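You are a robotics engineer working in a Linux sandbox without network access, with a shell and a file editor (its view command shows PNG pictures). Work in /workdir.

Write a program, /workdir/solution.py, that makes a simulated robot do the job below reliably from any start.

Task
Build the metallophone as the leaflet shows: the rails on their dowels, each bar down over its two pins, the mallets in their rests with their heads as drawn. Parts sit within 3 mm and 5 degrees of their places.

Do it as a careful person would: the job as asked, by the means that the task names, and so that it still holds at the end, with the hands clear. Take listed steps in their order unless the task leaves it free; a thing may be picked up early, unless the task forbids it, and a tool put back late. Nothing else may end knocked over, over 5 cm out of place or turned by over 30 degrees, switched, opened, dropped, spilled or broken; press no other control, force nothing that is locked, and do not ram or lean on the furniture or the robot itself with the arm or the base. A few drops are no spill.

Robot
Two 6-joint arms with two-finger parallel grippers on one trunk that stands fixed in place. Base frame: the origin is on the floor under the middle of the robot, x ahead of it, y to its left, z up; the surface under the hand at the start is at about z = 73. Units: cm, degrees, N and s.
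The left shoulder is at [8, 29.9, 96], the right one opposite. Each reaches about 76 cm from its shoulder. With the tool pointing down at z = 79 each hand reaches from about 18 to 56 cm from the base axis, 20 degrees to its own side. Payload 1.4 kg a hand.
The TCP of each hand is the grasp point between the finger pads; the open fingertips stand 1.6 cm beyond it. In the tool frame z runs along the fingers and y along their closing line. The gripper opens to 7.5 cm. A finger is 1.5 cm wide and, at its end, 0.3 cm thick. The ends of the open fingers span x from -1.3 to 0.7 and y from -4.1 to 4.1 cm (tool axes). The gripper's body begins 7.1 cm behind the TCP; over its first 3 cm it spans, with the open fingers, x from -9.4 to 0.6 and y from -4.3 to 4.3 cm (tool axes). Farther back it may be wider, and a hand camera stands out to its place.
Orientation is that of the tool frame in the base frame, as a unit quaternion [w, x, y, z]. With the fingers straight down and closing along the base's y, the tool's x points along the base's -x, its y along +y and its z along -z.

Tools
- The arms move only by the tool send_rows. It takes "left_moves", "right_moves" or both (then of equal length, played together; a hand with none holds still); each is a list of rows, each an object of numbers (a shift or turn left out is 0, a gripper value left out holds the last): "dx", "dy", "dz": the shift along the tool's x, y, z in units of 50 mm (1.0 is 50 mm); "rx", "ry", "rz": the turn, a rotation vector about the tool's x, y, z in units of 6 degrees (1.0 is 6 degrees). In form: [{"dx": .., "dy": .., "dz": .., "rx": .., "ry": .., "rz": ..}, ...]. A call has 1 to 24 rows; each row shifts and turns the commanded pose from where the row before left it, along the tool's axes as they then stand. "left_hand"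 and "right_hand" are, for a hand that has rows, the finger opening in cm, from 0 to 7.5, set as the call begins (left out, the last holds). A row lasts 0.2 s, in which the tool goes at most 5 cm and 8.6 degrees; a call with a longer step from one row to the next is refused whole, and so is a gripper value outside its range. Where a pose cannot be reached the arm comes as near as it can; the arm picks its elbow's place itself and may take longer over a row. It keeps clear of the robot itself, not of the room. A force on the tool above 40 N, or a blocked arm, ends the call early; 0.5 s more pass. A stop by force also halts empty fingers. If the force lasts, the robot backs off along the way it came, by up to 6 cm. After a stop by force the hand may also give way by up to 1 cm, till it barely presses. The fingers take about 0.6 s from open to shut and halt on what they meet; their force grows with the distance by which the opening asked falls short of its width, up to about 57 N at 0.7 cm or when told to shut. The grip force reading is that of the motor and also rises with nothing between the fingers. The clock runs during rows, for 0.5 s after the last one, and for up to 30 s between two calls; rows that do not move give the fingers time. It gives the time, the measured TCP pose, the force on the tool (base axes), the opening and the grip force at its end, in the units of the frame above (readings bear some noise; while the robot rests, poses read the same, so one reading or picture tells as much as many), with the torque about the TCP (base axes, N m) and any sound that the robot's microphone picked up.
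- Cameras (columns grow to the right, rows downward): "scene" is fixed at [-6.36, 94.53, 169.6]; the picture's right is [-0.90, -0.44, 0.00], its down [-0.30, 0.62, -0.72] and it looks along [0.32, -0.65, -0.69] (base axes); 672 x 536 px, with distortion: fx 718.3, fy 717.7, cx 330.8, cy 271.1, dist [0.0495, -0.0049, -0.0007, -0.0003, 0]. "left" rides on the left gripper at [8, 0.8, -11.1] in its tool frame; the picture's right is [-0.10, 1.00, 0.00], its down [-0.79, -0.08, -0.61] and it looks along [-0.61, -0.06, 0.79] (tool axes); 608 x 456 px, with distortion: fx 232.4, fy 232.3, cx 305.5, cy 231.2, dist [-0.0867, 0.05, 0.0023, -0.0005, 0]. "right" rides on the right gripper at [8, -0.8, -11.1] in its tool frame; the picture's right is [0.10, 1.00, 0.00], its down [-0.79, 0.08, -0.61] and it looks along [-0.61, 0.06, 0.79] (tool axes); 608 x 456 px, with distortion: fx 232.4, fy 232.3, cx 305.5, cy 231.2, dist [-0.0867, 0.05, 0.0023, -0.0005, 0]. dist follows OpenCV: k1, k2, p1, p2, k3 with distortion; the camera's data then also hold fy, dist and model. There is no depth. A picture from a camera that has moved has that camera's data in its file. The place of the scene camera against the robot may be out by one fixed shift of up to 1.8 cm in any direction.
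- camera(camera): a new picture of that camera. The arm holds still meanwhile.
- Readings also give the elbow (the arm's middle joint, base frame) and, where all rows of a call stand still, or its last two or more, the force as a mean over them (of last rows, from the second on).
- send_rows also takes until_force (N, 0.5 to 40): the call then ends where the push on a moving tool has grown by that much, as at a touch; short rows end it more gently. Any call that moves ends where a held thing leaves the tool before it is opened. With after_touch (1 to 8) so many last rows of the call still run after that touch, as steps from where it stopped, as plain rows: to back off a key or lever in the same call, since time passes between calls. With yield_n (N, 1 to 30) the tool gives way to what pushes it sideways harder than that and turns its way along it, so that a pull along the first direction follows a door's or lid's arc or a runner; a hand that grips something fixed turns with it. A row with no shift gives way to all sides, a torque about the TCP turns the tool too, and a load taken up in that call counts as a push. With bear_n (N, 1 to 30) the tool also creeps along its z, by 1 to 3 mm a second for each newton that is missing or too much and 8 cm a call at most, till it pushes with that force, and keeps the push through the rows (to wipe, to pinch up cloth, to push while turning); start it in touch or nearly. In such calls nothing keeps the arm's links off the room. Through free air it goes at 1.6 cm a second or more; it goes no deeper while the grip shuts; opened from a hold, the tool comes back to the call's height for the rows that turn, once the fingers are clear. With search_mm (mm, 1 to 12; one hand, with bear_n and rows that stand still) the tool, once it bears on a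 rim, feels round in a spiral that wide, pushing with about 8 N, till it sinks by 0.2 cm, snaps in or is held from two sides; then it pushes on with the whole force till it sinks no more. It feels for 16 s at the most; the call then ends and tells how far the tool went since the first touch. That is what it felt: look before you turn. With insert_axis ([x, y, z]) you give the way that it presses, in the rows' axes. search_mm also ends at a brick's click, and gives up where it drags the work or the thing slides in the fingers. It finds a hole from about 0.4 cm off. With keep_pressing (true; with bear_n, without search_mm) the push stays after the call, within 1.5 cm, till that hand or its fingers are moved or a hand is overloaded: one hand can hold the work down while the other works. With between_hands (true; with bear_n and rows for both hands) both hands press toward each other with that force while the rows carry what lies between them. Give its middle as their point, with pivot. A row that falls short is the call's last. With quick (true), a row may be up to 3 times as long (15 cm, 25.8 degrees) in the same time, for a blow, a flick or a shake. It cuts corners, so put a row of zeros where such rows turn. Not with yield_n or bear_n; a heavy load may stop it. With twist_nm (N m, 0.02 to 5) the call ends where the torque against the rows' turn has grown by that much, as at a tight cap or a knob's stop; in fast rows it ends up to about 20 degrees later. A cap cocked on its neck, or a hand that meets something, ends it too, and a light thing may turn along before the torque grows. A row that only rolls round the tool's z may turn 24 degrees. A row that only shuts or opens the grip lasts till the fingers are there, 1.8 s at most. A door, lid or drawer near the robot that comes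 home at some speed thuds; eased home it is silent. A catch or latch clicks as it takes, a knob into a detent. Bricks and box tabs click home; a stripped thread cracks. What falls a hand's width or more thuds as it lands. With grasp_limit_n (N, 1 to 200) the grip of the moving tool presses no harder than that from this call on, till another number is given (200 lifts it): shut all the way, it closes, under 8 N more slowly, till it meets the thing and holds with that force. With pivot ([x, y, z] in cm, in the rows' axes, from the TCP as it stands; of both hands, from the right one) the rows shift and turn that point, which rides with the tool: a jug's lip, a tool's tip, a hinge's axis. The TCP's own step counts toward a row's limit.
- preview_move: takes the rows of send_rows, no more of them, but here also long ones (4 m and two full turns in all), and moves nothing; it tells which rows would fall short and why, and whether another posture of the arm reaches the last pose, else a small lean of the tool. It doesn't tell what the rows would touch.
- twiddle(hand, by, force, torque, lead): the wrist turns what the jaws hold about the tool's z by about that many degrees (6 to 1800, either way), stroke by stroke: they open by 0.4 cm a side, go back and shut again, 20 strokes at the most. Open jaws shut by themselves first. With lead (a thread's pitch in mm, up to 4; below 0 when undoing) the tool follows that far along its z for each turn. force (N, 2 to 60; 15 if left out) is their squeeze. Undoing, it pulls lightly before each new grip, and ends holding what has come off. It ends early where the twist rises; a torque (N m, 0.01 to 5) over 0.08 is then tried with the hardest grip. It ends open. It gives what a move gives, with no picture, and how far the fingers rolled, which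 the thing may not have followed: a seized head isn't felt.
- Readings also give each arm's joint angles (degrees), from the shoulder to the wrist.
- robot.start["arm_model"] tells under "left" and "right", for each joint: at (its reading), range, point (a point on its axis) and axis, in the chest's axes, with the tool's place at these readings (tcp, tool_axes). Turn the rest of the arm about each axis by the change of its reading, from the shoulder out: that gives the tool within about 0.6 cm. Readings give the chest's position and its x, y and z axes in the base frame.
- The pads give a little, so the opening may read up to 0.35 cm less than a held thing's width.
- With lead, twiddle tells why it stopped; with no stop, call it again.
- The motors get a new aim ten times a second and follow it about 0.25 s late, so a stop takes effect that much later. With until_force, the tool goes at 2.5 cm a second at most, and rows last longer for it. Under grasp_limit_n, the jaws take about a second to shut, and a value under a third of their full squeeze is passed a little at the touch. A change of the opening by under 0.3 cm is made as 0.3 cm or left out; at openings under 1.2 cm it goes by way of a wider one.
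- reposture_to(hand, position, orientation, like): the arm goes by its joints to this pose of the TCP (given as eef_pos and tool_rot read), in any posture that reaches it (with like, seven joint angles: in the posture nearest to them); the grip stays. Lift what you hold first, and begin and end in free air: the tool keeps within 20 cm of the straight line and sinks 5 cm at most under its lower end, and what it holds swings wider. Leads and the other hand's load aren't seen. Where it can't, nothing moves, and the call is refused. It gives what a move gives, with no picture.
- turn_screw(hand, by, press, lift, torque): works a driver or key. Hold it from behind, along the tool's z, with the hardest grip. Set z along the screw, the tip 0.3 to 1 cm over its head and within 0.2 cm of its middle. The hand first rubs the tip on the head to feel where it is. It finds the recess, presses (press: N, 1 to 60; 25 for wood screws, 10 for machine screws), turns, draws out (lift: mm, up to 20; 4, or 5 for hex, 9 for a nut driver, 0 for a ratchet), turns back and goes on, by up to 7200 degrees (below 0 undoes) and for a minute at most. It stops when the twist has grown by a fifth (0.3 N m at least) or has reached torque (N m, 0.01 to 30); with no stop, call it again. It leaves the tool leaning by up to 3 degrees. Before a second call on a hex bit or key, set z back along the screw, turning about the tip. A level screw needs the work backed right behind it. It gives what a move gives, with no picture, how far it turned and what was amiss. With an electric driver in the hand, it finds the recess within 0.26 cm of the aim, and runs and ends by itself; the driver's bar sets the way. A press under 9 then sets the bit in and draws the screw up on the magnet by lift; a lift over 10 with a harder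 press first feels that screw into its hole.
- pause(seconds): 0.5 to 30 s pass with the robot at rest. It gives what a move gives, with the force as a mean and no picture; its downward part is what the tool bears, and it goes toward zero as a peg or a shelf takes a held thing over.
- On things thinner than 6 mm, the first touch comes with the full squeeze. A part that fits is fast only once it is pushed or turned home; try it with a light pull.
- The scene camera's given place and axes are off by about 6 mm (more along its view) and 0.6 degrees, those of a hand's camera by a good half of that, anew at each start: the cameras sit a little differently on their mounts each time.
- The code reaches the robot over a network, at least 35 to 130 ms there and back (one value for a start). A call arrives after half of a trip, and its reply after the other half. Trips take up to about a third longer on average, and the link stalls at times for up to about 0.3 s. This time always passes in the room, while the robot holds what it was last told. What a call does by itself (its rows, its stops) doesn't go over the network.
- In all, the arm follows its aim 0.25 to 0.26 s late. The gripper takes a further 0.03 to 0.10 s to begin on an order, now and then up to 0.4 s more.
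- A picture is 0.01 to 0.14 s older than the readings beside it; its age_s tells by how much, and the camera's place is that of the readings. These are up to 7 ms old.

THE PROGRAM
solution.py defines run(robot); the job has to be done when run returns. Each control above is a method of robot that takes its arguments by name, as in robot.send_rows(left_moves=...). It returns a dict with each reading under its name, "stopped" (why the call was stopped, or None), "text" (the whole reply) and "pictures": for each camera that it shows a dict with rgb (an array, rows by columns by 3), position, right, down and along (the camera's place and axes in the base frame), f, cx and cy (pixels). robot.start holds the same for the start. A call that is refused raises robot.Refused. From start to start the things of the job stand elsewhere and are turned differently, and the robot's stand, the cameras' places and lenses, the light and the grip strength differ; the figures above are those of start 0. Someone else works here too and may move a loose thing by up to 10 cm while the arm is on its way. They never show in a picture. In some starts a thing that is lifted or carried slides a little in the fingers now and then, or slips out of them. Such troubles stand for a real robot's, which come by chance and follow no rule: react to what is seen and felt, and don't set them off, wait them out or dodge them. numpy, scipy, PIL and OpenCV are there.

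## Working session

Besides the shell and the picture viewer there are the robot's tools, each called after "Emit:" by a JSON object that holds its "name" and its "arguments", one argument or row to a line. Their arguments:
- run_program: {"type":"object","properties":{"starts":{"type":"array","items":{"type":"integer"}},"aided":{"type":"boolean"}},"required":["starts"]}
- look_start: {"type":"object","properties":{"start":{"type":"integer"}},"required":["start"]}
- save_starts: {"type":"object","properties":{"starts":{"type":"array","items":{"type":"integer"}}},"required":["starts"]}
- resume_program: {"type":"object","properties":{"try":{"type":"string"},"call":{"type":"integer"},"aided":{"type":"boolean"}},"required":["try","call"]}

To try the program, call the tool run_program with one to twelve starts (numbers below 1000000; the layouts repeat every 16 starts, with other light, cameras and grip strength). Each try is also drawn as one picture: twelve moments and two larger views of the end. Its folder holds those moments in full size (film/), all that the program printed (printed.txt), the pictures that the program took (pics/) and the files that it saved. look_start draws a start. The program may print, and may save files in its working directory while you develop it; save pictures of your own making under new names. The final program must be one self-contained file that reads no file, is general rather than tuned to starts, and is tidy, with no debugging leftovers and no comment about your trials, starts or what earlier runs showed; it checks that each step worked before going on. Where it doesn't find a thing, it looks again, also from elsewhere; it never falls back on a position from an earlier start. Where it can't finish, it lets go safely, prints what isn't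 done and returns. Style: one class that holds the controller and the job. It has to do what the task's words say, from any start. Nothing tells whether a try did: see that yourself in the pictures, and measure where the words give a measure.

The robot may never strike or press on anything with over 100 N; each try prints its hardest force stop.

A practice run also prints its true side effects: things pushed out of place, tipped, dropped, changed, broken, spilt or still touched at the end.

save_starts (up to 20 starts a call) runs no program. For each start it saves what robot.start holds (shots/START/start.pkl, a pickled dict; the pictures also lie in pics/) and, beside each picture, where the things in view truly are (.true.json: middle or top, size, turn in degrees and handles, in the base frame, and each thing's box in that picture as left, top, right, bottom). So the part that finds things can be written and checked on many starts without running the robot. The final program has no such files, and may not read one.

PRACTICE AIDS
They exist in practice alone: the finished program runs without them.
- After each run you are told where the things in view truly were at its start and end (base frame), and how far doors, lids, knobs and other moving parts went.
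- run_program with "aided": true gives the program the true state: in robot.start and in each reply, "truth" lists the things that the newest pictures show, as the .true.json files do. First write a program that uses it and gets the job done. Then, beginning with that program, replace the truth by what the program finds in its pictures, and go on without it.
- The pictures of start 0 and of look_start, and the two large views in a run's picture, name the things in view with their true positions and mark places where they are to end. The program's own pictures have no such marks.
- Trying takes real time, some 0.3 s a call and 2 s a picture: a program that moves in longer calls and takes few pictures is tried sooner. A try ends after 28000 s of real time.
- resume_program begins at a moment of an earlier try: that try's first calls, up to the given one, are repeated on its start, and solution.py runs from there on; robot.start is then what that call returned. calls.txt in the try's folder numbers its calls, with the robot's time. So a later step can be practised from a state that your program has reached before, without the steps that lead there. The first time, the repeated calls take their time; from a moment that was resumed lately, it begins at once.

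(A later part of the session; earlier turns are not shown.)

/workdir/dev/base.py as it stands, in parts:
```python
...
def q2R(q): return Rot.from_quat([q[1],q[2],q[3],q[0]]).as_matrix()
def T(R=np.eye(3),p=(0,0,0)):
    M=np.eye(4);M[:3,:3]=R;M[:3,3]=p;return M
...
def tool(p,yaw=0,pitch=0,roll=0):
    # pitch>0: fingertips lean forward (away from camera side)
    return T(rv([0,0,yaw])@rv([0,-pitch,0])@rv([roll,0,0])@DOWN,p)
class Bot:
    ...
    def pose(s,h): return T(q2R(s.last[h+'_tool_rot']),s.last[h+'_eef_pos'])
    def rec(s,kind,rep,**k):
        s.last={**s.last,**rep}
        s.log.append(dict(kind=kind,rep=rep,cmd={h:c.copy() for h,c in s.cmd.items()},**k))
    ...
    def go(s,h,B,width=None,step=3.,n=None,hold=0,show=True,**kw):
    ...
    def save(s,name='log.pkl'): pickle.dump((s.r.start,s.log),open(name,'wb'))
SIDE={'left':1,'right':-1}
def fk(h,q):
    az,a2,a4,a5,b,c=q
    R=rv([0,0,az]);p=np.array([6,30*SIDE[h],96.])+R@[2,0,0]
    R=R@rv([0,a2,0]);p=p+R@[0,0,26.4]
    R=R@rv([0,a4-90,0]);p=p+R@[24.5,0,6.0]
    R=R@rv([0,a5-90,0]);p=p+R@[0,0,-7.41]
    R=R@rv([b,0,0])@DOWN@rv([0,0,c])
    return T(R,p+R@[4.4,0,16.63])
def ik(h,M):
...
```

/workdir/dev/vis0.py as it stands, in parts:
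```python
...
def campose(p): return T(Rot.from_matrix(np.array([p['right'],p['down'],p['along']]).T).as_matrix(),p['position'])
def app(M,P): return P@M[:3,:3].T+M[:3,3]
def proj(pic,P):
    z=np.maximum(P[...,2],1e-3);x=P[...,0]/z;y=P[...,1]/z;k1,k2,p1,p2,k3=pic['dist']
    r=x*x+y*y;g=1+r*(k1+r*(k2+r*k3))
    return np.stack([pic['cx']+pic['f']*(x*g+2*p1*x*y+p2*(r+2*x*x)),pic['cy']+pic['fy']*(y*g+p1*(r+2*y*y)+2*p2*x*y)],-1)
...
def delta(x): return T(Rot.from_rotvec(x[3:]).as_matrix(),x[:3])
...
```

View /workdir/v/a.png

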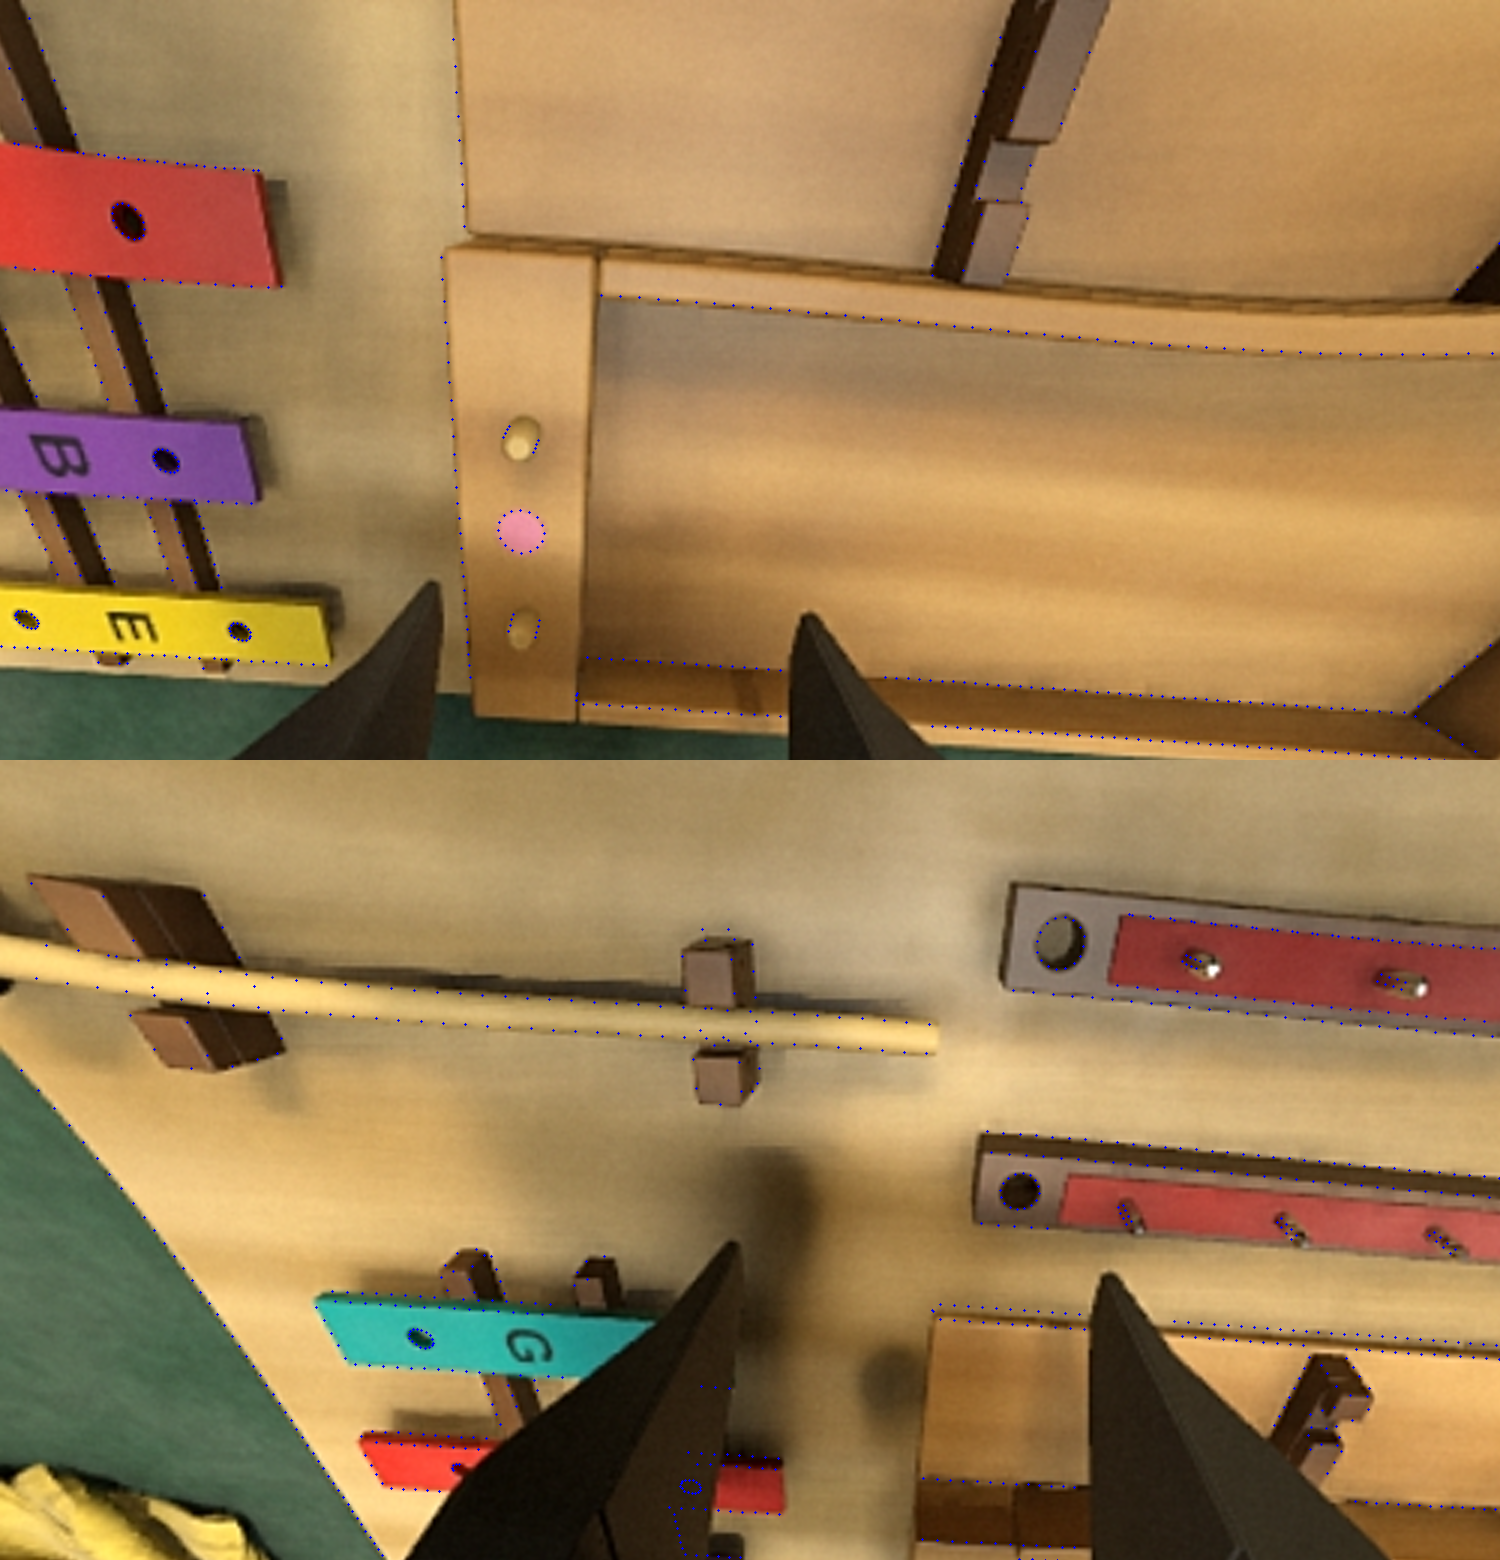

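```bash
cd /workdir; python3 - <<'EOF'
import pickle,numpy as np
from PIL import Image
p,pics=pickle.load(open('dev/ba.pkl','rb'))
W=Image.new('RGB',(608*3,456*2))
for k,i in enumerate([71,72,73,28,29,30]): W.paste(Image.fromarray(pics[i]['rgb']),(608*(k%3),456*(k//3)))
W.save('v/a.png')
EOF
```

```text
(no output)
```

View /workdir/v/a.png

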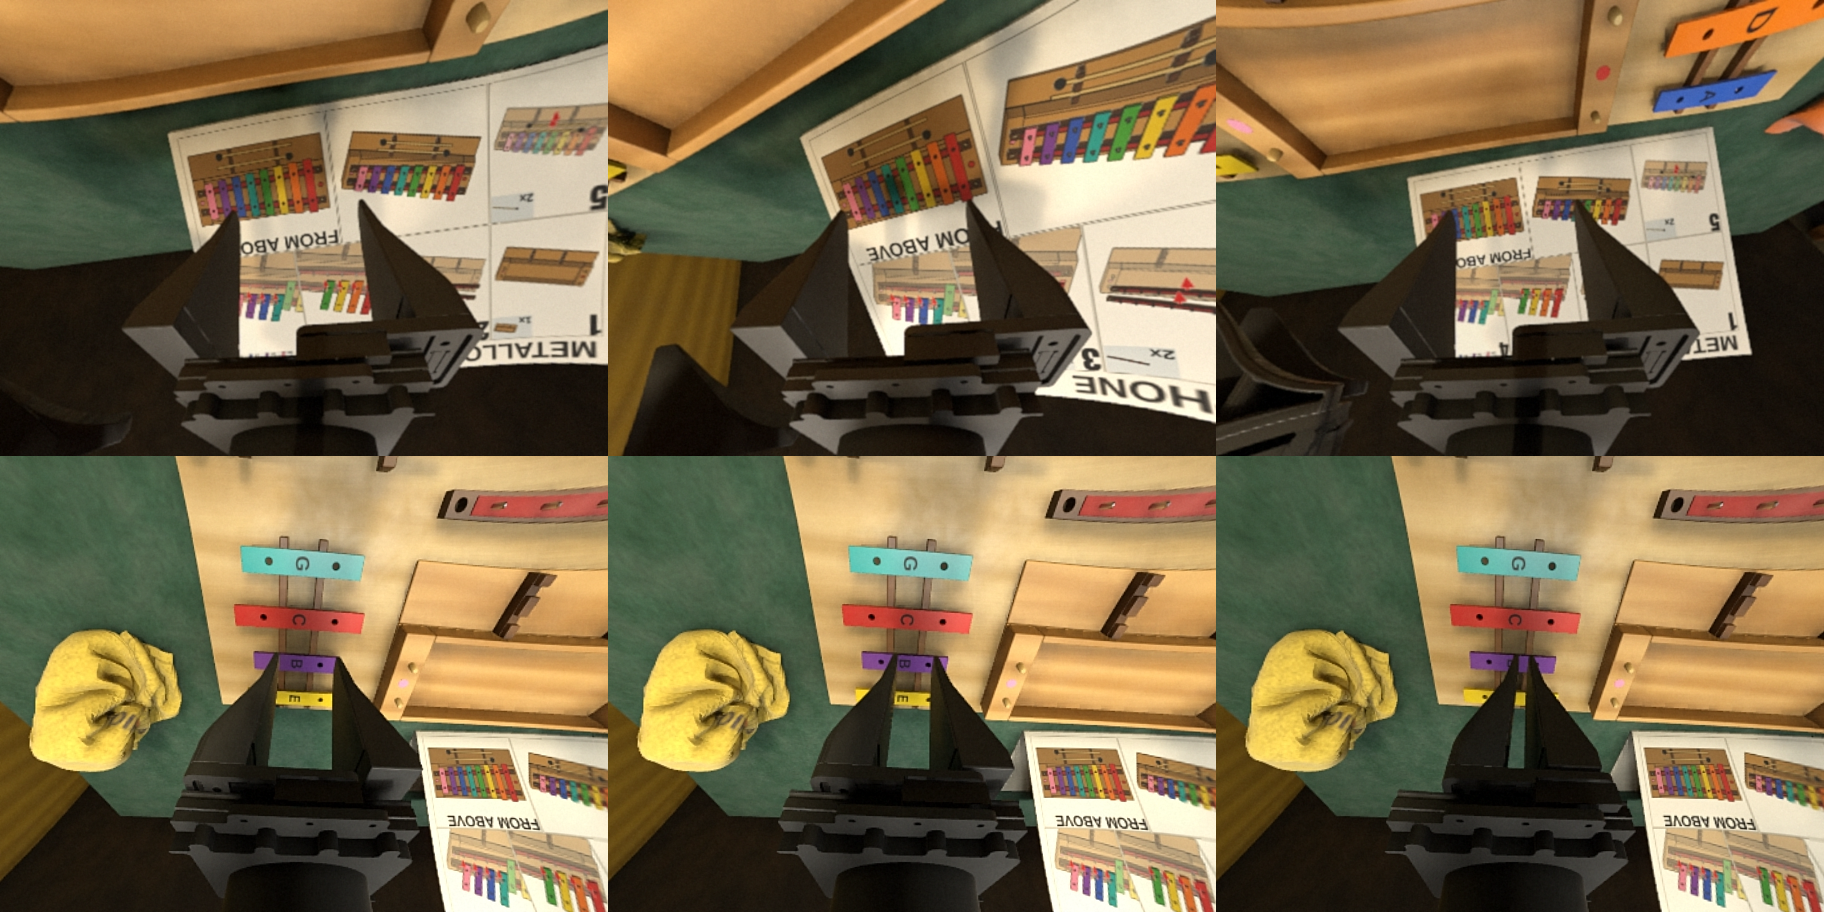

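```bash
cd /workdir; python3 - <<'EOF'
import pickle,numpy as np,cv2,sys
sys.path.insert(0,'dev')
from vis0 import *
from PIL import Image
p,pics=pickle.load(open('dev/ba.pkl','rb'))
def rect(q,c):
    Km=np.array([[q['f'],0,q['cx']],[0,q['fy'],q['cy']],[0,0,1]])
    u=cv2.undistortPoints(np.array(c,float)[:,None],Km,q['dist'])[:,0]
    S=40;dst=np.array([[17.5,9.4],[-17.5,9.4],[-17.5,-9.4],[17.5,-9.4]])
    H=cv2.getPerspectiveTransform(dst.astype(np.float32),u.astype(np.float32))
    X,Y=np.meshgrid(np.arange(-20*S,20*S)/S,np.arange(-11*S,11*S)/S)
    g=proj(q,np.stack([X,Y,X*0+1],-1)@H.T/(np.stack([X,Y,X*0+1],-1)@H.T)[...,2:])
    return cv2.remap(q['rgb'],g[...,0].astype(np.float32),g[...,1].astype(np.float32),cv2.INTER_CUBIC)
a=rect(pics[72],[[213.5,157],[356,95],[378,193],[241,232]])
b=rect(pics[71],[[188,156],[321,133],[329,207],[203,226]])
im=np.vstack([a,b])
for x in range(-20,21,5):cv2.line(im,(800+40*x,0),(800+40*x,15),(0,0,255),1)
Image.fromarray(im).save('v/a.png')
EOF
```

```text
(no output)
```

View /workdir/v/a.png

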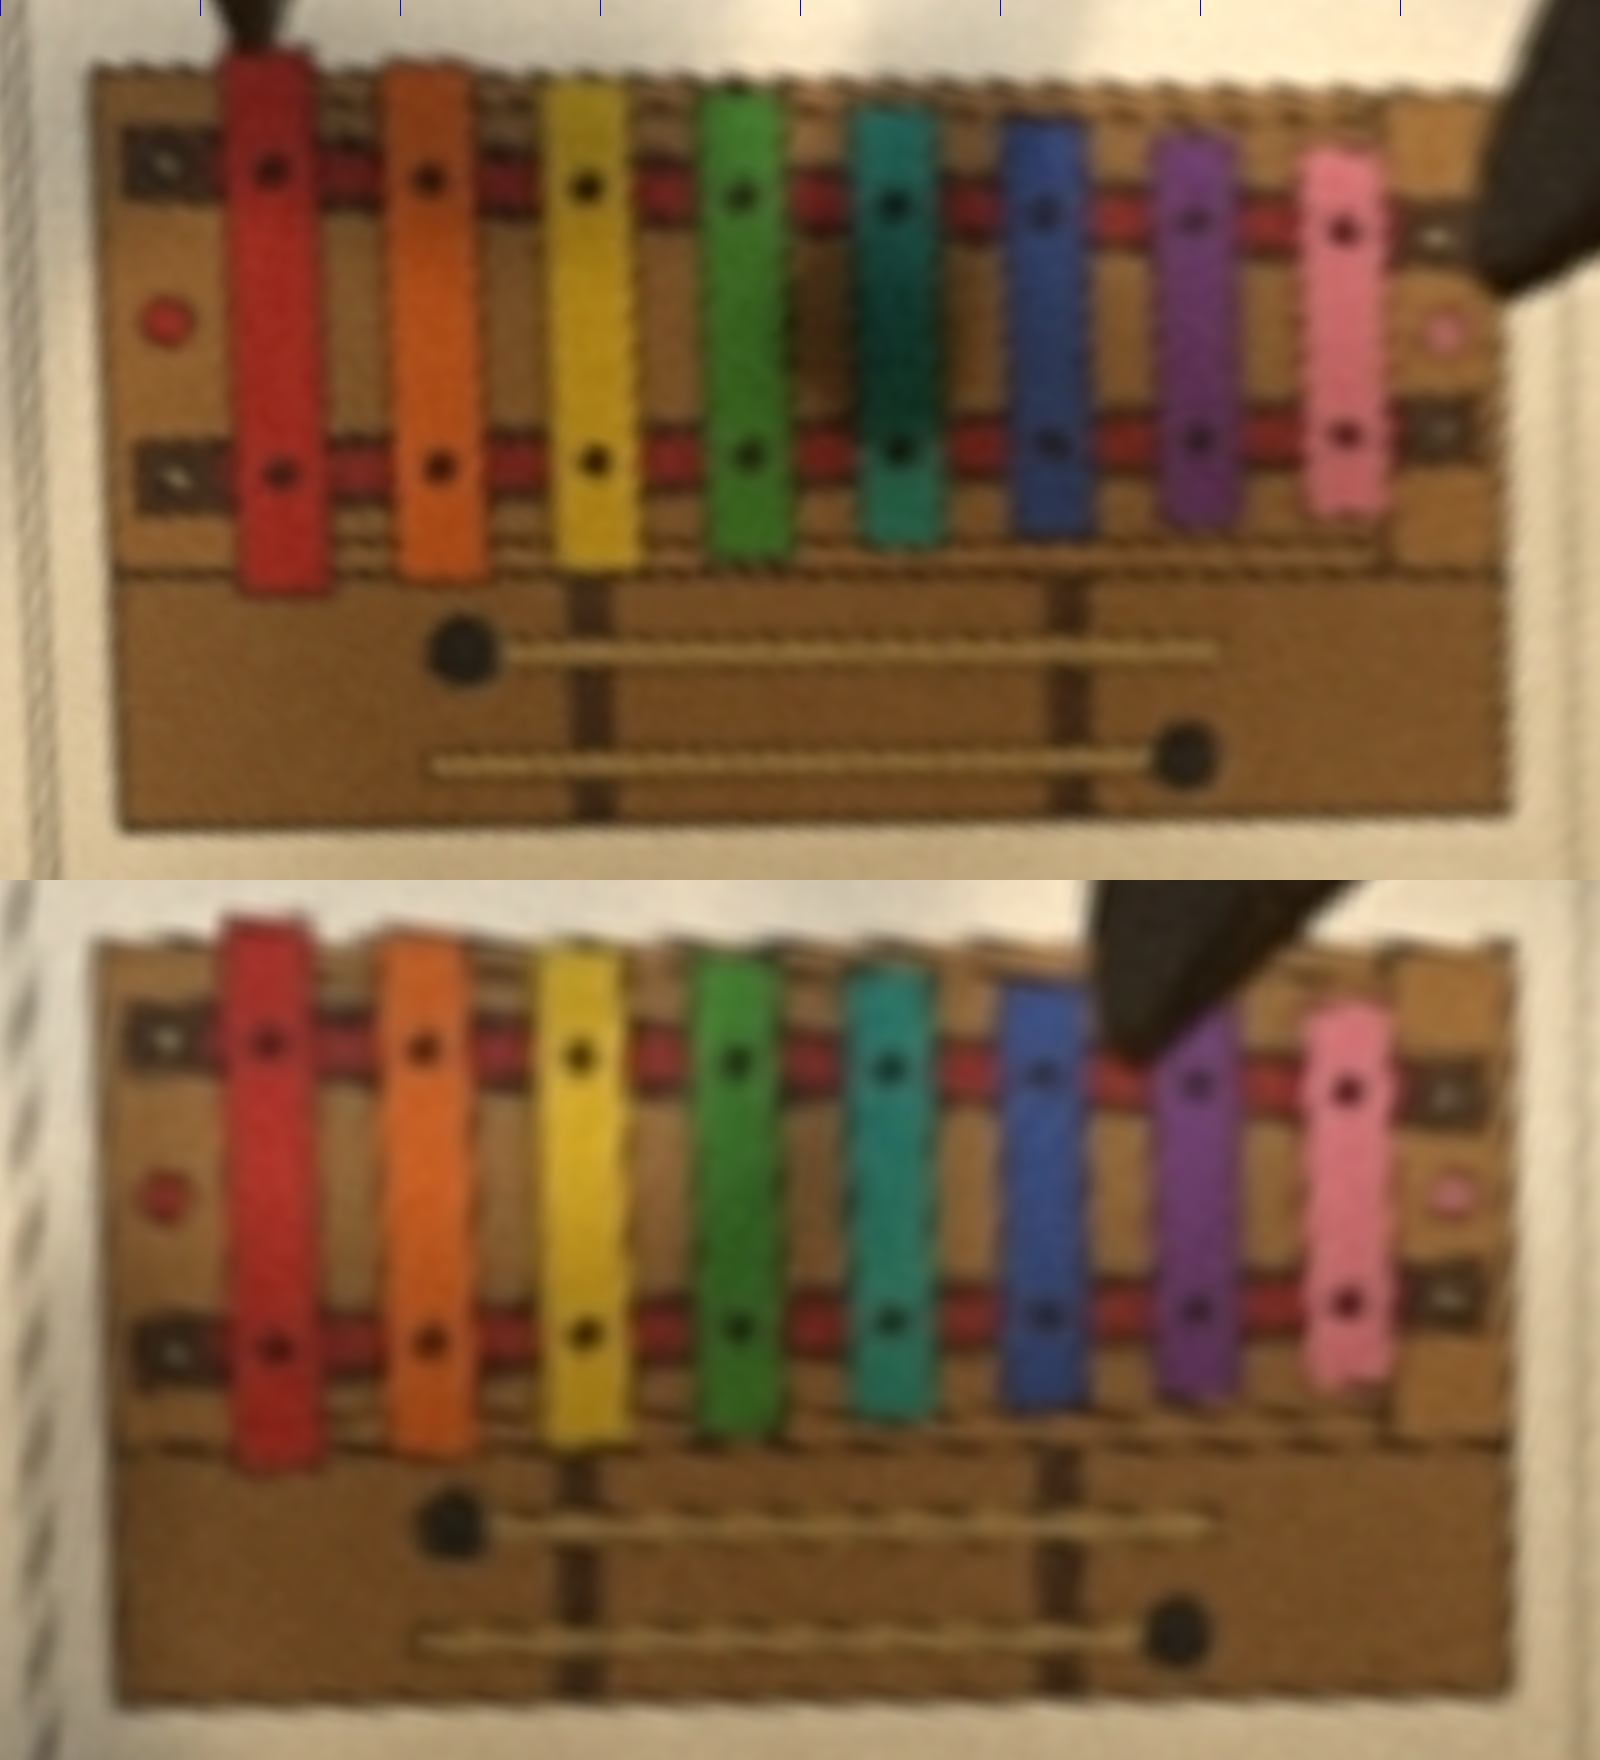

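```bash
cd /workdir; cat > dev/e3.py <<'EOF'
def run(robot):
    np.set_printoptions(suppress=True,linewidth=200,precision=2)
    b=Bot(robot);h='right';out={}
    b.go(h,tool([38,-14,90],0,5),show=False)
    B=tool([46,-14,84],0,15);b.go(h,B,hold=2,show=False);q0=ik(h,B)
    def path(qs,tag):
        rows=[];A=b.cmd[h]
        for q in qs:
            N=fk(h,q);rows+=b.rows(A,N,n=1);A=N
        b.cmd[h]=A;rep=b.r.send_rows(right_moves=rows);b.rec('move',rep,hand=h)
        out.setdefault(tag,[]).append((qs[-1]-q0,ik(h,b.pose(h))-q0,b.pose(h)[:3,3]-A[:3,3],rep['right_ft_force'],rep['clock']))
    for i in range(6):path([q0],'zero')
    for j in range(6):
        for d in list(np.arange(.2,1.3,.2))+list(np.arange(1.0,-1.3,-.2))+list(np.arange(-1,.1,.2)):path([q0+d*np.eye(6)[j]],'j%d'%j)
    up=lambda z:ik(h,T(B[:3,:3],B[:3,3]+[0,0,z]))
    for n in(1,4,12):
        for i in range(6):
            path([up(1.5)],'up');path([up(z) for z in np.linspace(1.5,0,n+1)[1:]],'down%d'%n)
    rng=np.random.default_rng(0)
    for i in range(8):
        q=q0+rng.normal(0,1,6);path([q],'pre');path([q+a*(-1)**k for k,a in enumerate(np.linspace(1.,0,14))],'dither')
    for i in range(8):
        q=q0+rng.normal(0,1,6);path([q],'pre');path([q+a*(-1)**(k//2) for k,a in enumerate(np.linspace(.8,0,22))],'dither2')
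    pickle.dump(out,open('out.pkl','wb'))
EOF
cat dev/base.py dev/e3.py > solution.py
```

```text
(no output)
```

Emit:
{"name": "run_program", "arguments": {
  "starts": [7]
}}

```text
start 7: the program ran to its end; ended at 244 s after 220 calls; force stops 0; side effects: none; picture: runs/005_start7/film.png
truly, at the start (base frame, cm): pin rail middle [28.7, -6.0, 75.3], turned -90.0 degrees; pin rail middle [23.5, -6.0, 75.3], turned -90.0 degrees; tone bar middle [39.4, -34.5, 75.3], turned 0.0 degrees; tone bar middle [44.8, 22.5, 75.3], turned 0.0 degrees; tone bar middle [50.2, -34.5, 75.3], turned 0.0 degrees; tone bar middle [34.0, 22.5, 75.3], turned 0.0 degrees; tone bar middle [34.0, -34.5, 75.3], turned 0.0 degrees; tone bar middle [50.2, 22.5, 75.3], turned 0.0 degrees; tone bar middle [44.8, -34.5, 75.3], turned 0.0 degrees; tone bar middle [39.4, 22.5, 75.3], turned 0.0 degrees; lesson mallet middle [25.4, 22.0, 75.4], turned 90.0 degrees; lesson mallet middle [25.4, -34.0, 75.4], turned -90.0 degrees; metallophone work board middle [36.5, -6.0, 74.4], turned -90.0 degrees; metallophone sound box middle [42.3, -6.0, 76.2], turned -90.0 degrees; metallophone leaflet middle [66.5, 7.0, 86.3], turned -88.0 degrees
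truly, at the end (base frame, cm): pin rail middle [28.7, -6.0, 75.3], turned -90.0 degrees; pin rail middle [23.5, -6.0, 75.3], turned -90.0 degrees; tone bar middle [39.4, -34.5, 75.3], turned 0.0 degrees; tone bar middle [44.8, 22.5, 75.3], turned 0.0 degrees; tone bar middle [50.2, -34.5, 75.3], turned 0.0 degrees; tone bar middle [34.0, 22.5, 75.3], turned 0.0 degrees; tone bar middle [34.0, -34.5, 75.3], turned 0.0 degrees; tone bar middle [50.2, 22.5, 75.3], turned 0.0 degrees; tone bar middle [44.8, -34.5, 75.3], turned 0.0 degrees; tone bar middle [39.4, 22.5, 75.3], turned 0.0 degrees; lesson mallet middle [25.4, 22.0, 75.4], turned 90.0 degrees; lesson mallet middle [25.4, -34.0, 75.4], turned -90.0 degrees; metallophone sound box middle [42.3, -6.0, 76.2], turned -90.0 degrees; metallophone work board middle [36.5, -6.0, 74.4], turned -90.0 degrees; metallophone leaflet middle [66.5, 7.0, 86.3], turned -88.0 degrees
```

```bash
cd /workdir; python3 - <<'EOF'
import pickle,numpy as np,glob
np.set_printoptions(suppress=True,linewidth=250,precision=2)
o=pickle.load(open(sorted(glob.glob('runs/*/out.pkl'))[-1],'rb'))
for r in o['zero']:print('zero',r[1],r[2])
for j in range(6):
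    a=o['j%d'%j];c=np.array([r[0][j] for r in a]);m=np.array([r[1] for r in a])
    if j==0:print('cmd',c)
    print('j',j,m[:,j]);print('   others step rms',np.diff(m,axis=0).std(0))
for k in('down1','down4','down12','dither','dither2','pre'):
    e=np.array([r[1]-r[0] for r in o[k]]);p=np.array([r[2] for r in o[k]]);print(k,e.mean(0),e.std(0),p.mean(0),p.std(0))
EOF
```

```text
zero [ 0.32 -0.41  0.28  0.25  0.19  0.46] [-0.28  0.24  0.16]
zero [ 0.32 -0.41  0.28  0.25  0.19  0.46] [-0.28  0.24  0.16]
zero [ 0.32 -0.41  0.28  0.25  0.19  0.46] [-0.28  0.24  0.16]
zero [ 0.31 -0.39  0.24  0.26  0.19  0.46] [-0.27  0.24  0.16]
zero [ 0.31 -0.39  0.25  0.27  0.18  0.57] [-0.27  0.24  0.16]
zero [ 0.31 -0.39  0.25  0.27  0.18  0.57] [-0.27  0.24  0.16]
cmd [ 0.2  0.4  0.6  0.8  1.   1.2  1.   0.8  0.6  0.4  0.2  0.  -0.2 -0.4 -0.6 -0.8 -1.  -1.2 -1.  -0.8 -0.6 -0.4 -0.2  0. ]
j 0 [ 0.44  0.5   0.63  0.74  0.89  1.13  1.02  0.86  0.79  0.55  0.33  0.14 -0.05 -0.33 -0.54 -0.68 -0.84 -1.05 -0.92 -0.83 -0.65 -0.46 -0.32 -0.16]
   others step rms [0.17 0.07 0.1  0.08 0.05 0.14]
j 1 [ 0.    0.24  0.63  0.49  0.82  0.88  0.99  0.91  0.82  0.88  0.97  0.87  0.73  0.06 -0.04 -0.02 -0.66 -0.69 -0.68 -0.68 -0.69 -0.67 -0.45 -0.49]
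   others step rms [0.09 0.24 0.18 0.18 0.07 0.04]
j 2 [ 0.08  0.36  0.47  0.97  0.95  0.96  1.01  0.85  0.59  0.11 -0.16 -0.07 -0.38 -0.56 -0.73 -0.46 -0.96 -1.44 -1.11 -0.95 -0.52 -0.38 -0.22 -0.04]
   others step rms [0.1  0.08 0.28 0.21 0.08 0.11]
j 3 [-0.1   0.68  0.74  0.57  0.59  1.4   1.17  1.07  0.92  0.82  0.58  0.21  0.05  0.04 -0.3  -0.45 -0.76 -0.49 -0.75 -0.98 -0.75 -0.81 -0.47 -0.49]
   others step rms [0.09 0.08 0.19 0.31 0.09 0.07]
j 4 [ 0.41  0.27  0.25  0.76  0.62  0.88  0.9   0.9   0.9   0.54  0.54  0.24  0.01 -0.26 -0.21 -0.52 -0.72 -0.96 -0.98 -0.87 -0.87 -0.57 -0.57 -0.21]
   others step rms [0.1  0.05 0.13 0.13 0.22 0.06]
j 5 [ 0.07  0.03  0.45  0.69  0.68  1.01  1.01  0.99  0.99  0.57  0.57  0.27  0.27 -0.05 -0.3  -0.29 -0.52 -0.78 -0.78 -0.75 -0.85 -0.43 -0.49  0.02]
   others step rms [0.05 0.04 0.1  0.1  0.07 0.24]
down1 [ 0.05 -0.28 -0.48  0.26 -0.05  0.06] [0.11 0.07 0.17 0.14 0.05 0.04] [0.2  0.11 0.4 ] [0.06 0.08 0.04]
down4 [ 0.03 -0.34 -0.25  0.31 -0.07  0.11] [0.05 0.06 0.15 0.12 0.03 0.06] [0.07 0.04 0.35] [0.08 0.02 0.04]
down12 [ 0.08 -0.29 -0.55  0.68 -0.06  0.16] [0.04 0.09 0.18 0.12 0.03 0.02] [0.07 0.08 0.43] [0.05 0.04 0.04]
dither [-0.05  0.22 -0.49  0.42 -0.01 -0.01] [0.14 0.15 0.28 0.29 0.06 0.08] [ 0.07 -0.02  0.04] [0.06 0.09 0.11]
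dither2 [-0.07  0.21 -0.39  0.28  0.02  0.  ] [0.06 0.07 0.23 0.21 0.09 0.09] [ 0.08 -0.02  0.01] [0.05 0.05 0.09]
pre [-0.09  0.16 -0.49  0.4   0.07 -0.11] [0.16 0.46 0.36 0.37 0.22 0.24] [ 0.1  -0.02  0.09] [0.15 0.14 0.3 ]
```

```bash
cd /workdir; cat > dev/t3.py <<'EOF'
import sys,pickle,json;sys.path.insert(0,'dev')
from vis0 import *
from base import *
from scipy.optimize import least_squares
np.set_printoptions(suppress=True,linewidth=200,precision=2)
p,pics=pickle.load(open('dev/ba.pkl','rb'))
for h in('right','left'):
    S=[q for q in pics[13:] if q['cam']==h and q['q']>.72]
    Ms=[np.linalg.inv(T(q2R(q['rep'][h+'_tool_rot']),q['rep'][h+'_eef_pos']))@campose(q) for q in S]
    M=T(Rot.from_matrix([m[:3,:3] for m in Ms]).mean().as_matrix(),np.mean([m[:3,3] for m in Ms],0));print(M.round(4),np.std([m[:3,3] for m in Ms],0))
    Q=[ik(h,campose(q)@np.linalg.inv(M)) for q in S]
    for sag in(0,1):
        def res(x,pr=True):
            out=[]
            for q,s in zip(Q,S):
                a=np.sin(np.radians(q[1]));b=np.sin(np.radians(q[1]+q[2]-13.8));c=np.sin(np.radians(q[1]+q[2]+q[3]))
                d=x[:6]+sag*np.array([0,x[12]*(a+.6*b),x[13]*b,x[14]*c,x[15]*np.sin(np.radians(q[4])),0])
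                C=T(p=[-42.3,6,-73.9])@fk(h,q+d)@M@delta(np.r_[x[6:9],np.radians(x[9:12])])
                E=np.linalg.inv(s['C'])@C;out.append(np.r_[E[:3,3]/.07,Rot.from_matrix(E[:3,:3]).as_rotvec(degrees=True)/.12])
            return np.r_[np.ravel(out),x/np.r_[[2]*6,[.3]*3,[.3]*3,[1]*4]] if pr else np.array(out)*np.r_[[.07]*3,[.12]*3]
        x=least_squares(res,np.zeros(16)).x;print(h,sag,x,'rms',res(x,False).std(0),'max',np.abs(res(x,False)).max(0))
from PIL import Image
im=np.vstack([np.hstack([cv2.resize(np.clip(pics[k]['rgb'][180:400,100:500].astype(float)**.6*10,0,255).astype(np.uint8),None,fx=2.4,fy=2.4,interpolation=cv2.INTER_CUBIC) for k in r]) for r in((26,29),(52,55))])
Image.fromarray(im).save('v/a.png')
EOF
python3 dev/t3.py
```

```text
[[  0.1   -0.79  -0.61   8.04]
 [  1.     0.08   0.06  -0.7 ]
 [  0.    -0.61   0.79 -10.96]
 [  0.     0.     0.     1.  ]] [0.08 0.05 0.02]
right 0 [-0.31  1.27 -0.85  0.51 -0.51  1.21 -0.06  0.39 -0.17 -0.64 -0.06 -0.    0.    0.    0.    0.  ] rms [0.09 0.11 0.06 0.24 0.23 0.19] max [0.19 0.41 0.15 0.76 0.53 0.39]
right 1 [-0.32  0.83 -1.55  0.8  -0.51  1.2  -0.05  0.3  -0.02 -0.67 -0.06  0.    0.22  0.63  1.53 -1.44] rms [0.09 0.12 0.06 0.18 0.21 0.19] max [0.18 0.44 0.13 0.41 0.48 0.38]
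[[ -0.1   -0.79  -0.61   8.03]
 [  1.    -0.08  -0.06   0.81]
 [ -0.    -0.61   0.79 -11.11]
 [  0.     0.     0.     1.  ]] [0.03 0.03 0.01]
left 0 [ 0.55  2.54 -3.98  4.44  0.98  1.26  0.34 -0.23  0.5   0.35 -0.02 -0.07  0.    0.    0.    0.  ] rms [0.26 0.3  0.2  0.29 0.17 0.16] max [0.53 0.78 0.5  0.92 0.46 0.29]
left 1 [ 0.58  3.03 -1.94  4.56  1.03  1.27  0.32 -0.29  0.5   0.34 -0.04 -0.08 -0.32 -2.47  1.31 -1.62] rms [0.24 0.27 0.21 0.14 0.16 0.2 ] max [0.48 0.71 0.5  0.39 0.33 0.43]
```

View /workdir/v/a.png

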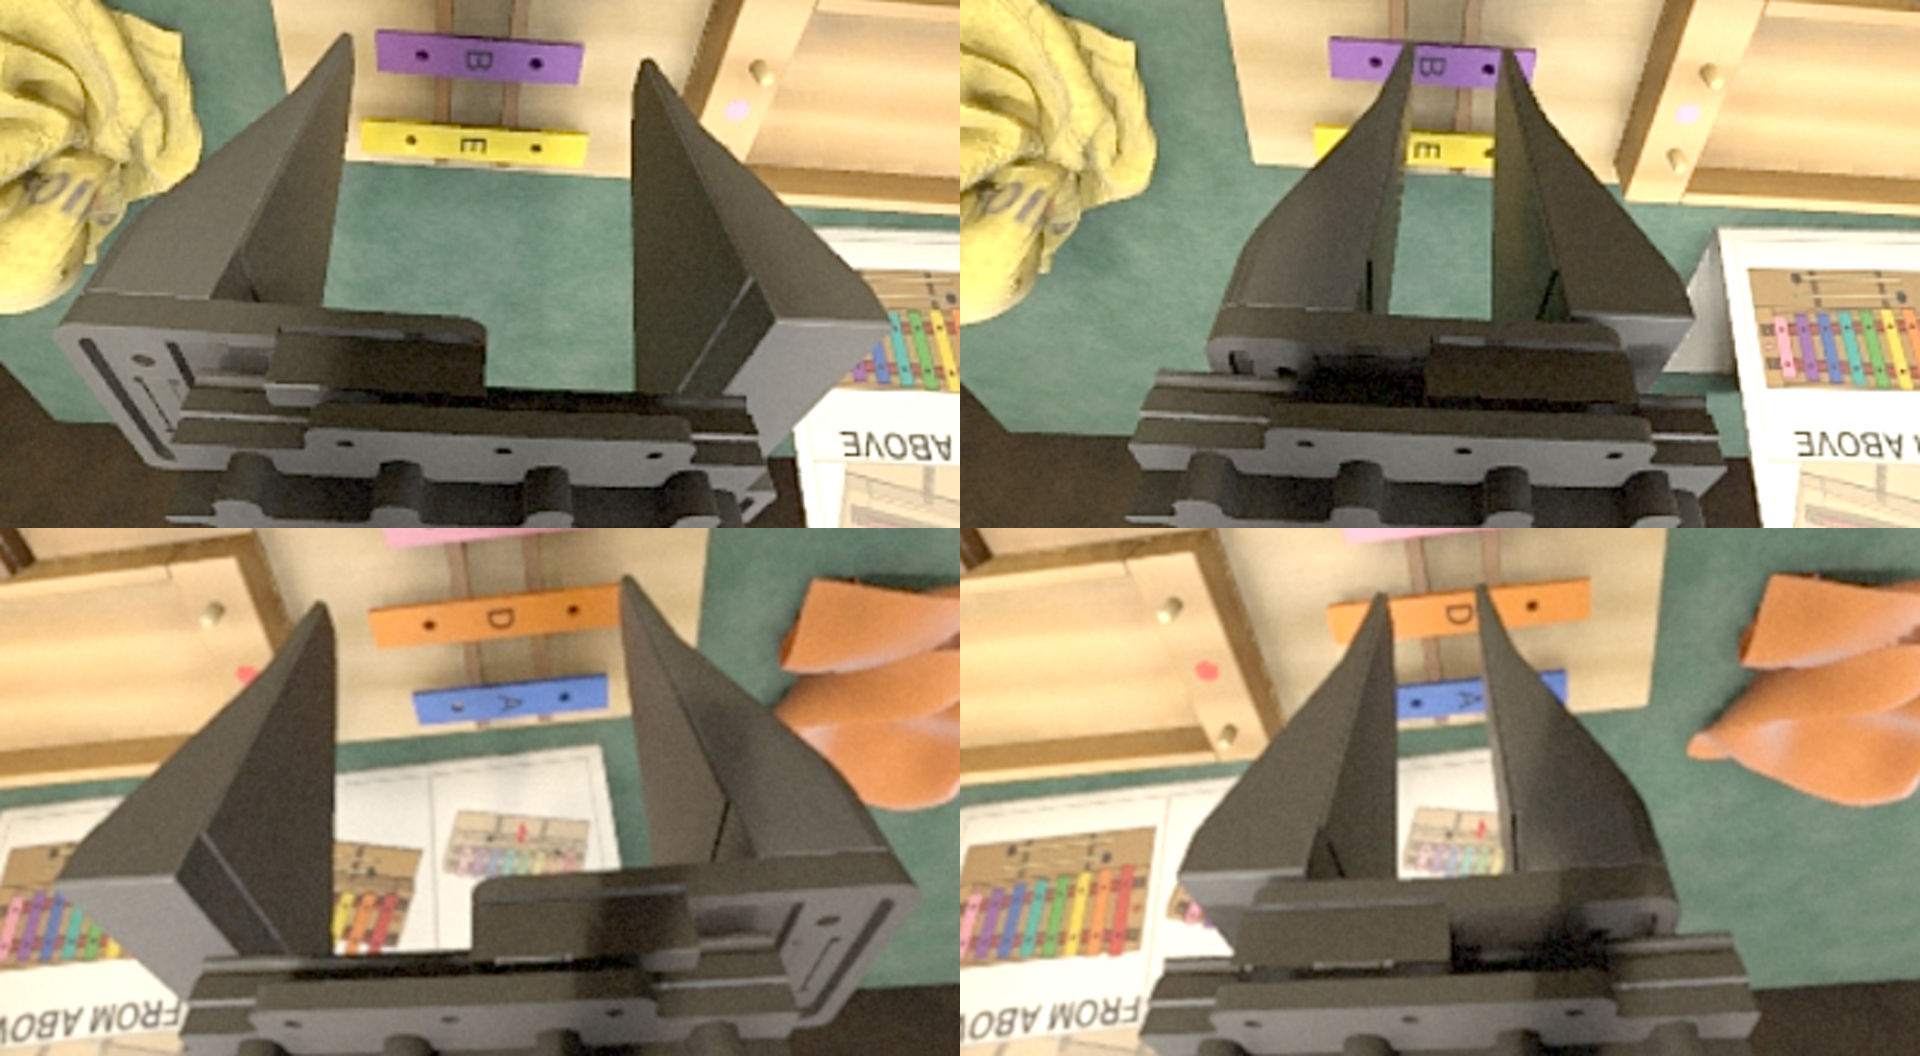

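```bash
cd /workdir; cat > dev/t4.py <<'EOF'
import sys,pickle,json;sys.path.insert(0,'dev')
from vis0 import *
from base import *
from scipy.optimize import least_squares
np.set_printoptions(suppress=True,linewidth=200,precision=2)
p,pics=pickle.load(open('dev/ba.pkl','rb'))
for h in SIDE:
    Ms=[]
    for i in range(16):
        s=pickle.load(open(f'shots/{i}/start.pkl','rb'));Ms.append(np.linalg.inv(T(q2R(s[h+'_tool_rot']),s[h+'_eef_pos']))@campose(s['pictures'][h]))
    print(h,np.array2string(np.mean(Ms,0),precision=4),np.std(Ms,0)[:3,3],s['pictures'][h]['dist'],s['pictures'][h]['cx'])
    M=T(Rot.from_matrix(np.mean(Ms,0)[:3,:3]).as_matrix(),np.mean(Ms,0)[:3,3])
    a,b=(26,29) if h=='right' else (52,55)
    if h=='right':L=[('apex',-1,345,33,1410,42),('bend',-1,272,118,1370,105),('c2',-1,143,228,1250,240),('bo',-1,85,293,1226,305),('bi',-1,210,300,1345,313),('apex',1,648,58,1505,47),('bo',1,887,320,1692,317),('bi',1,775,318,1568,315),('c2',1,848,265,1667,255),('rack',-1,483,325,1617,332),('inner',-1,322,305,1388,315)]
    else:L=[(n,s,x,y-528,u,v-528) for n,s,x,y,u,v in[('apex',-1,321,601,1382,592),('bo',-1,54,880,1178,878),('bi',-1,175,880,1308,876),('apex',1,627,574,1481,583),('c2',1,835,762,1645,800),('bo',1,897,845,1665,867),('bi',1,755,858,1590,872)]]
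    for n,s,x,y,u,v in L:
        o=[(np.array([x,y])+.5)/2.4-.5+[100,180],(np.array([u-960,v])+.5)/2.4-.5+[100,180]]
        r=least_squares(lambda X:np.r_[tuple(proj(pics[k],app(np.linalg.inv(M),X+[0,s*pics[k]['rep'][h+'_width']/2,0]))-z for k,z in zip((a,b),o))],[0,0,-3.]);print(n,s,r.x,r.fun)
for q in pics[13:]:
    h=q['cam'];m=np.linalg.inv(T(q2R(q['rep'][h+'_tool_rot']),q['rep'][h+'_eef_pos']))@campose(q);print(m[:3,3].round(1),end='')
EOF
python3 dev/t4.py
```

```text
left [[ -0.0974  -0.7872  -0.609    8.0215]
 [  0.9952  -0.0771  -0.0595   0.7898]
 [ -0.0001  -0.6119   0.7909 -11.1024]
 [  0.       0.       0.       1.    ]] [0.03 0.03 0.02] [-0.09  0.05  0.   -0.    0.  ] 305.5
apex -1 [ 0.82 -0.63  0.94] [ 0.    0.01 -0.   -0.01]
bo -1 [ 0.88 -2.93 -6.73] [ 0.07  1.15 -0.04 -1.13]
bi -1 [ 0.94 -0.89 -6.84] [ 0.02  0.57 -0.02 -0.56]
apex 1 [ 0.85 -0.34  0.94] [ 0.01  0.09 -0.01 -0.09]
c2 1 [ 0.06  2.22 -4.99] [ 0.41  5.55 -0.41 -5.58]
bo 1 [ 0.86  1.91 -6.92] [ 0.11  1.82 -0.13 -1.85]
bi 1 [-2.95  1.5  -4.73] [ 0.08  1.12 -0.07 -1.13]
right [[  0.0973  -0.7871  -0.6091   8.0255]
 [  0.9953   0.0768   0.0598  -0.7383]
 [ -0.0003  -0.612    0.7909 -10.9559]
 [  0.       0.       0.       1.    ]] [0.08 0.07 0.03] [-0.09  0.05  0.   -0.    0.  ] 305.5
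apex -1 [ 1.   -0.06  1.4 ] [-0.01  0.11  0.01 -0.11]
bend -1 [ 1.39 -0.64 -2.32] [ 0.36 -4.85 -0.37  4.87]
c2 -1 [ 0.03 -2.52 -4.42] [-0.02  0.24  0.02 -0.24]
bo -1 [ 0.71 -2.28 -6.23] [ 0.01 -0.11 -0.01  0.12]
bi -1 [ 0.52 -0.56 -6.09] [-0.01  0.19  0.01 -0.19]
apex 1 [1.22 0.1  1.12] [ 0.03 -0.34 -0.03  0.34]
bo 1 [ 0.83  2.61 -6.03] [-0.04  0.83  0.03 -0.81]
bi 1 [ 0.97  0.56 -6.19] [-0.04  0.9   0.04 -0.87]
c2 1 [ 0.83  2.55 -4.88] [ 0.03 -0.5  -0.03  0.49]
rack -1 [ 0.72  3.56 -6.32] [ 0.01 -0.27 -0.01  0.27]
inner -1 [-4.29 -0.08 -2.93] [-0.04  0.65  0.04 -0.65]
[  8.1  -0.7 -11. ][  8.1  -0.7 -11. ][  8.1  -0.7 -10.9][  8.1  -0.7 -11. ][  8.1  -0.7 -11. ][  8.1  -0.7 -10.9][  8.1  -0.7 -10.9][  8.1  -0.7 -10.9][  8.1  -0.7 -10.9][  8.1  -0.7 -11. ][  8.1  -0.7 -11. ][  8.1  -0.7 -10.9][  8.1  -0.6 -11. ][  8.1  -0.7 -11. ][  8.1  -0.7 -11. ][  8.1  -0.7 -11. ][  8.1  -0.7 -11. ][  8.1  -0.7 -11. ][  8.1  -0.7 -11. ][  8.   -0.6 -11. ][  7.9  -0.8 -11. ][  7.9  -0.8 -10.9][  7.9  -0.8 -10.9][  7.9  -0.8 -10.9][  8.   -0.7 -10.9][  8.   -0.7 -11. ][  7.9  -0.8 -11. ][  7.9  -0.8 -11. ][  7.9  -0.8 -11. ][  7.9  -0.7 -11. ][  8.   -0.7 -11. ][  8.   -0.7 -10.9][  8.1  -0.8 -11. ][  8.   -0.9 -10.9][  8.1  -0.7 -10.9][  8.1  -0.7 -11. ][  8.1  -0.6 -11. ][  8.   -0.6 -10.9][  8.   -0.7 -10.9][  8.1   0.8 -11.1][  8.    0.8 -11.1][  8.    0.8 -11.1][  8.    0.8 -11.1][  8.    0.8 -11.1][  8.    0.9 -11.1][  8.1   0.9 -11.1][  8.    0.8 -11.1][  8.1   0.8 -11.1][  8.    0.8 -11.1][  8.    0.8 -11.1][  8.1   0.8 -11.1][  8.1   0.8 -11.1][  8.    0.8 -11.1][  8.    0.8 -11.1][  8.    0.8 -11.1][  8.    0.8 -11.1][  8.    0.8 -11.1][  8.    0.8 -11.1][  8.    0.8 -11.1][  8.    0.8 -11.1][  8.    0.9 -11.1][  8.    0.8 -11.1]
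```

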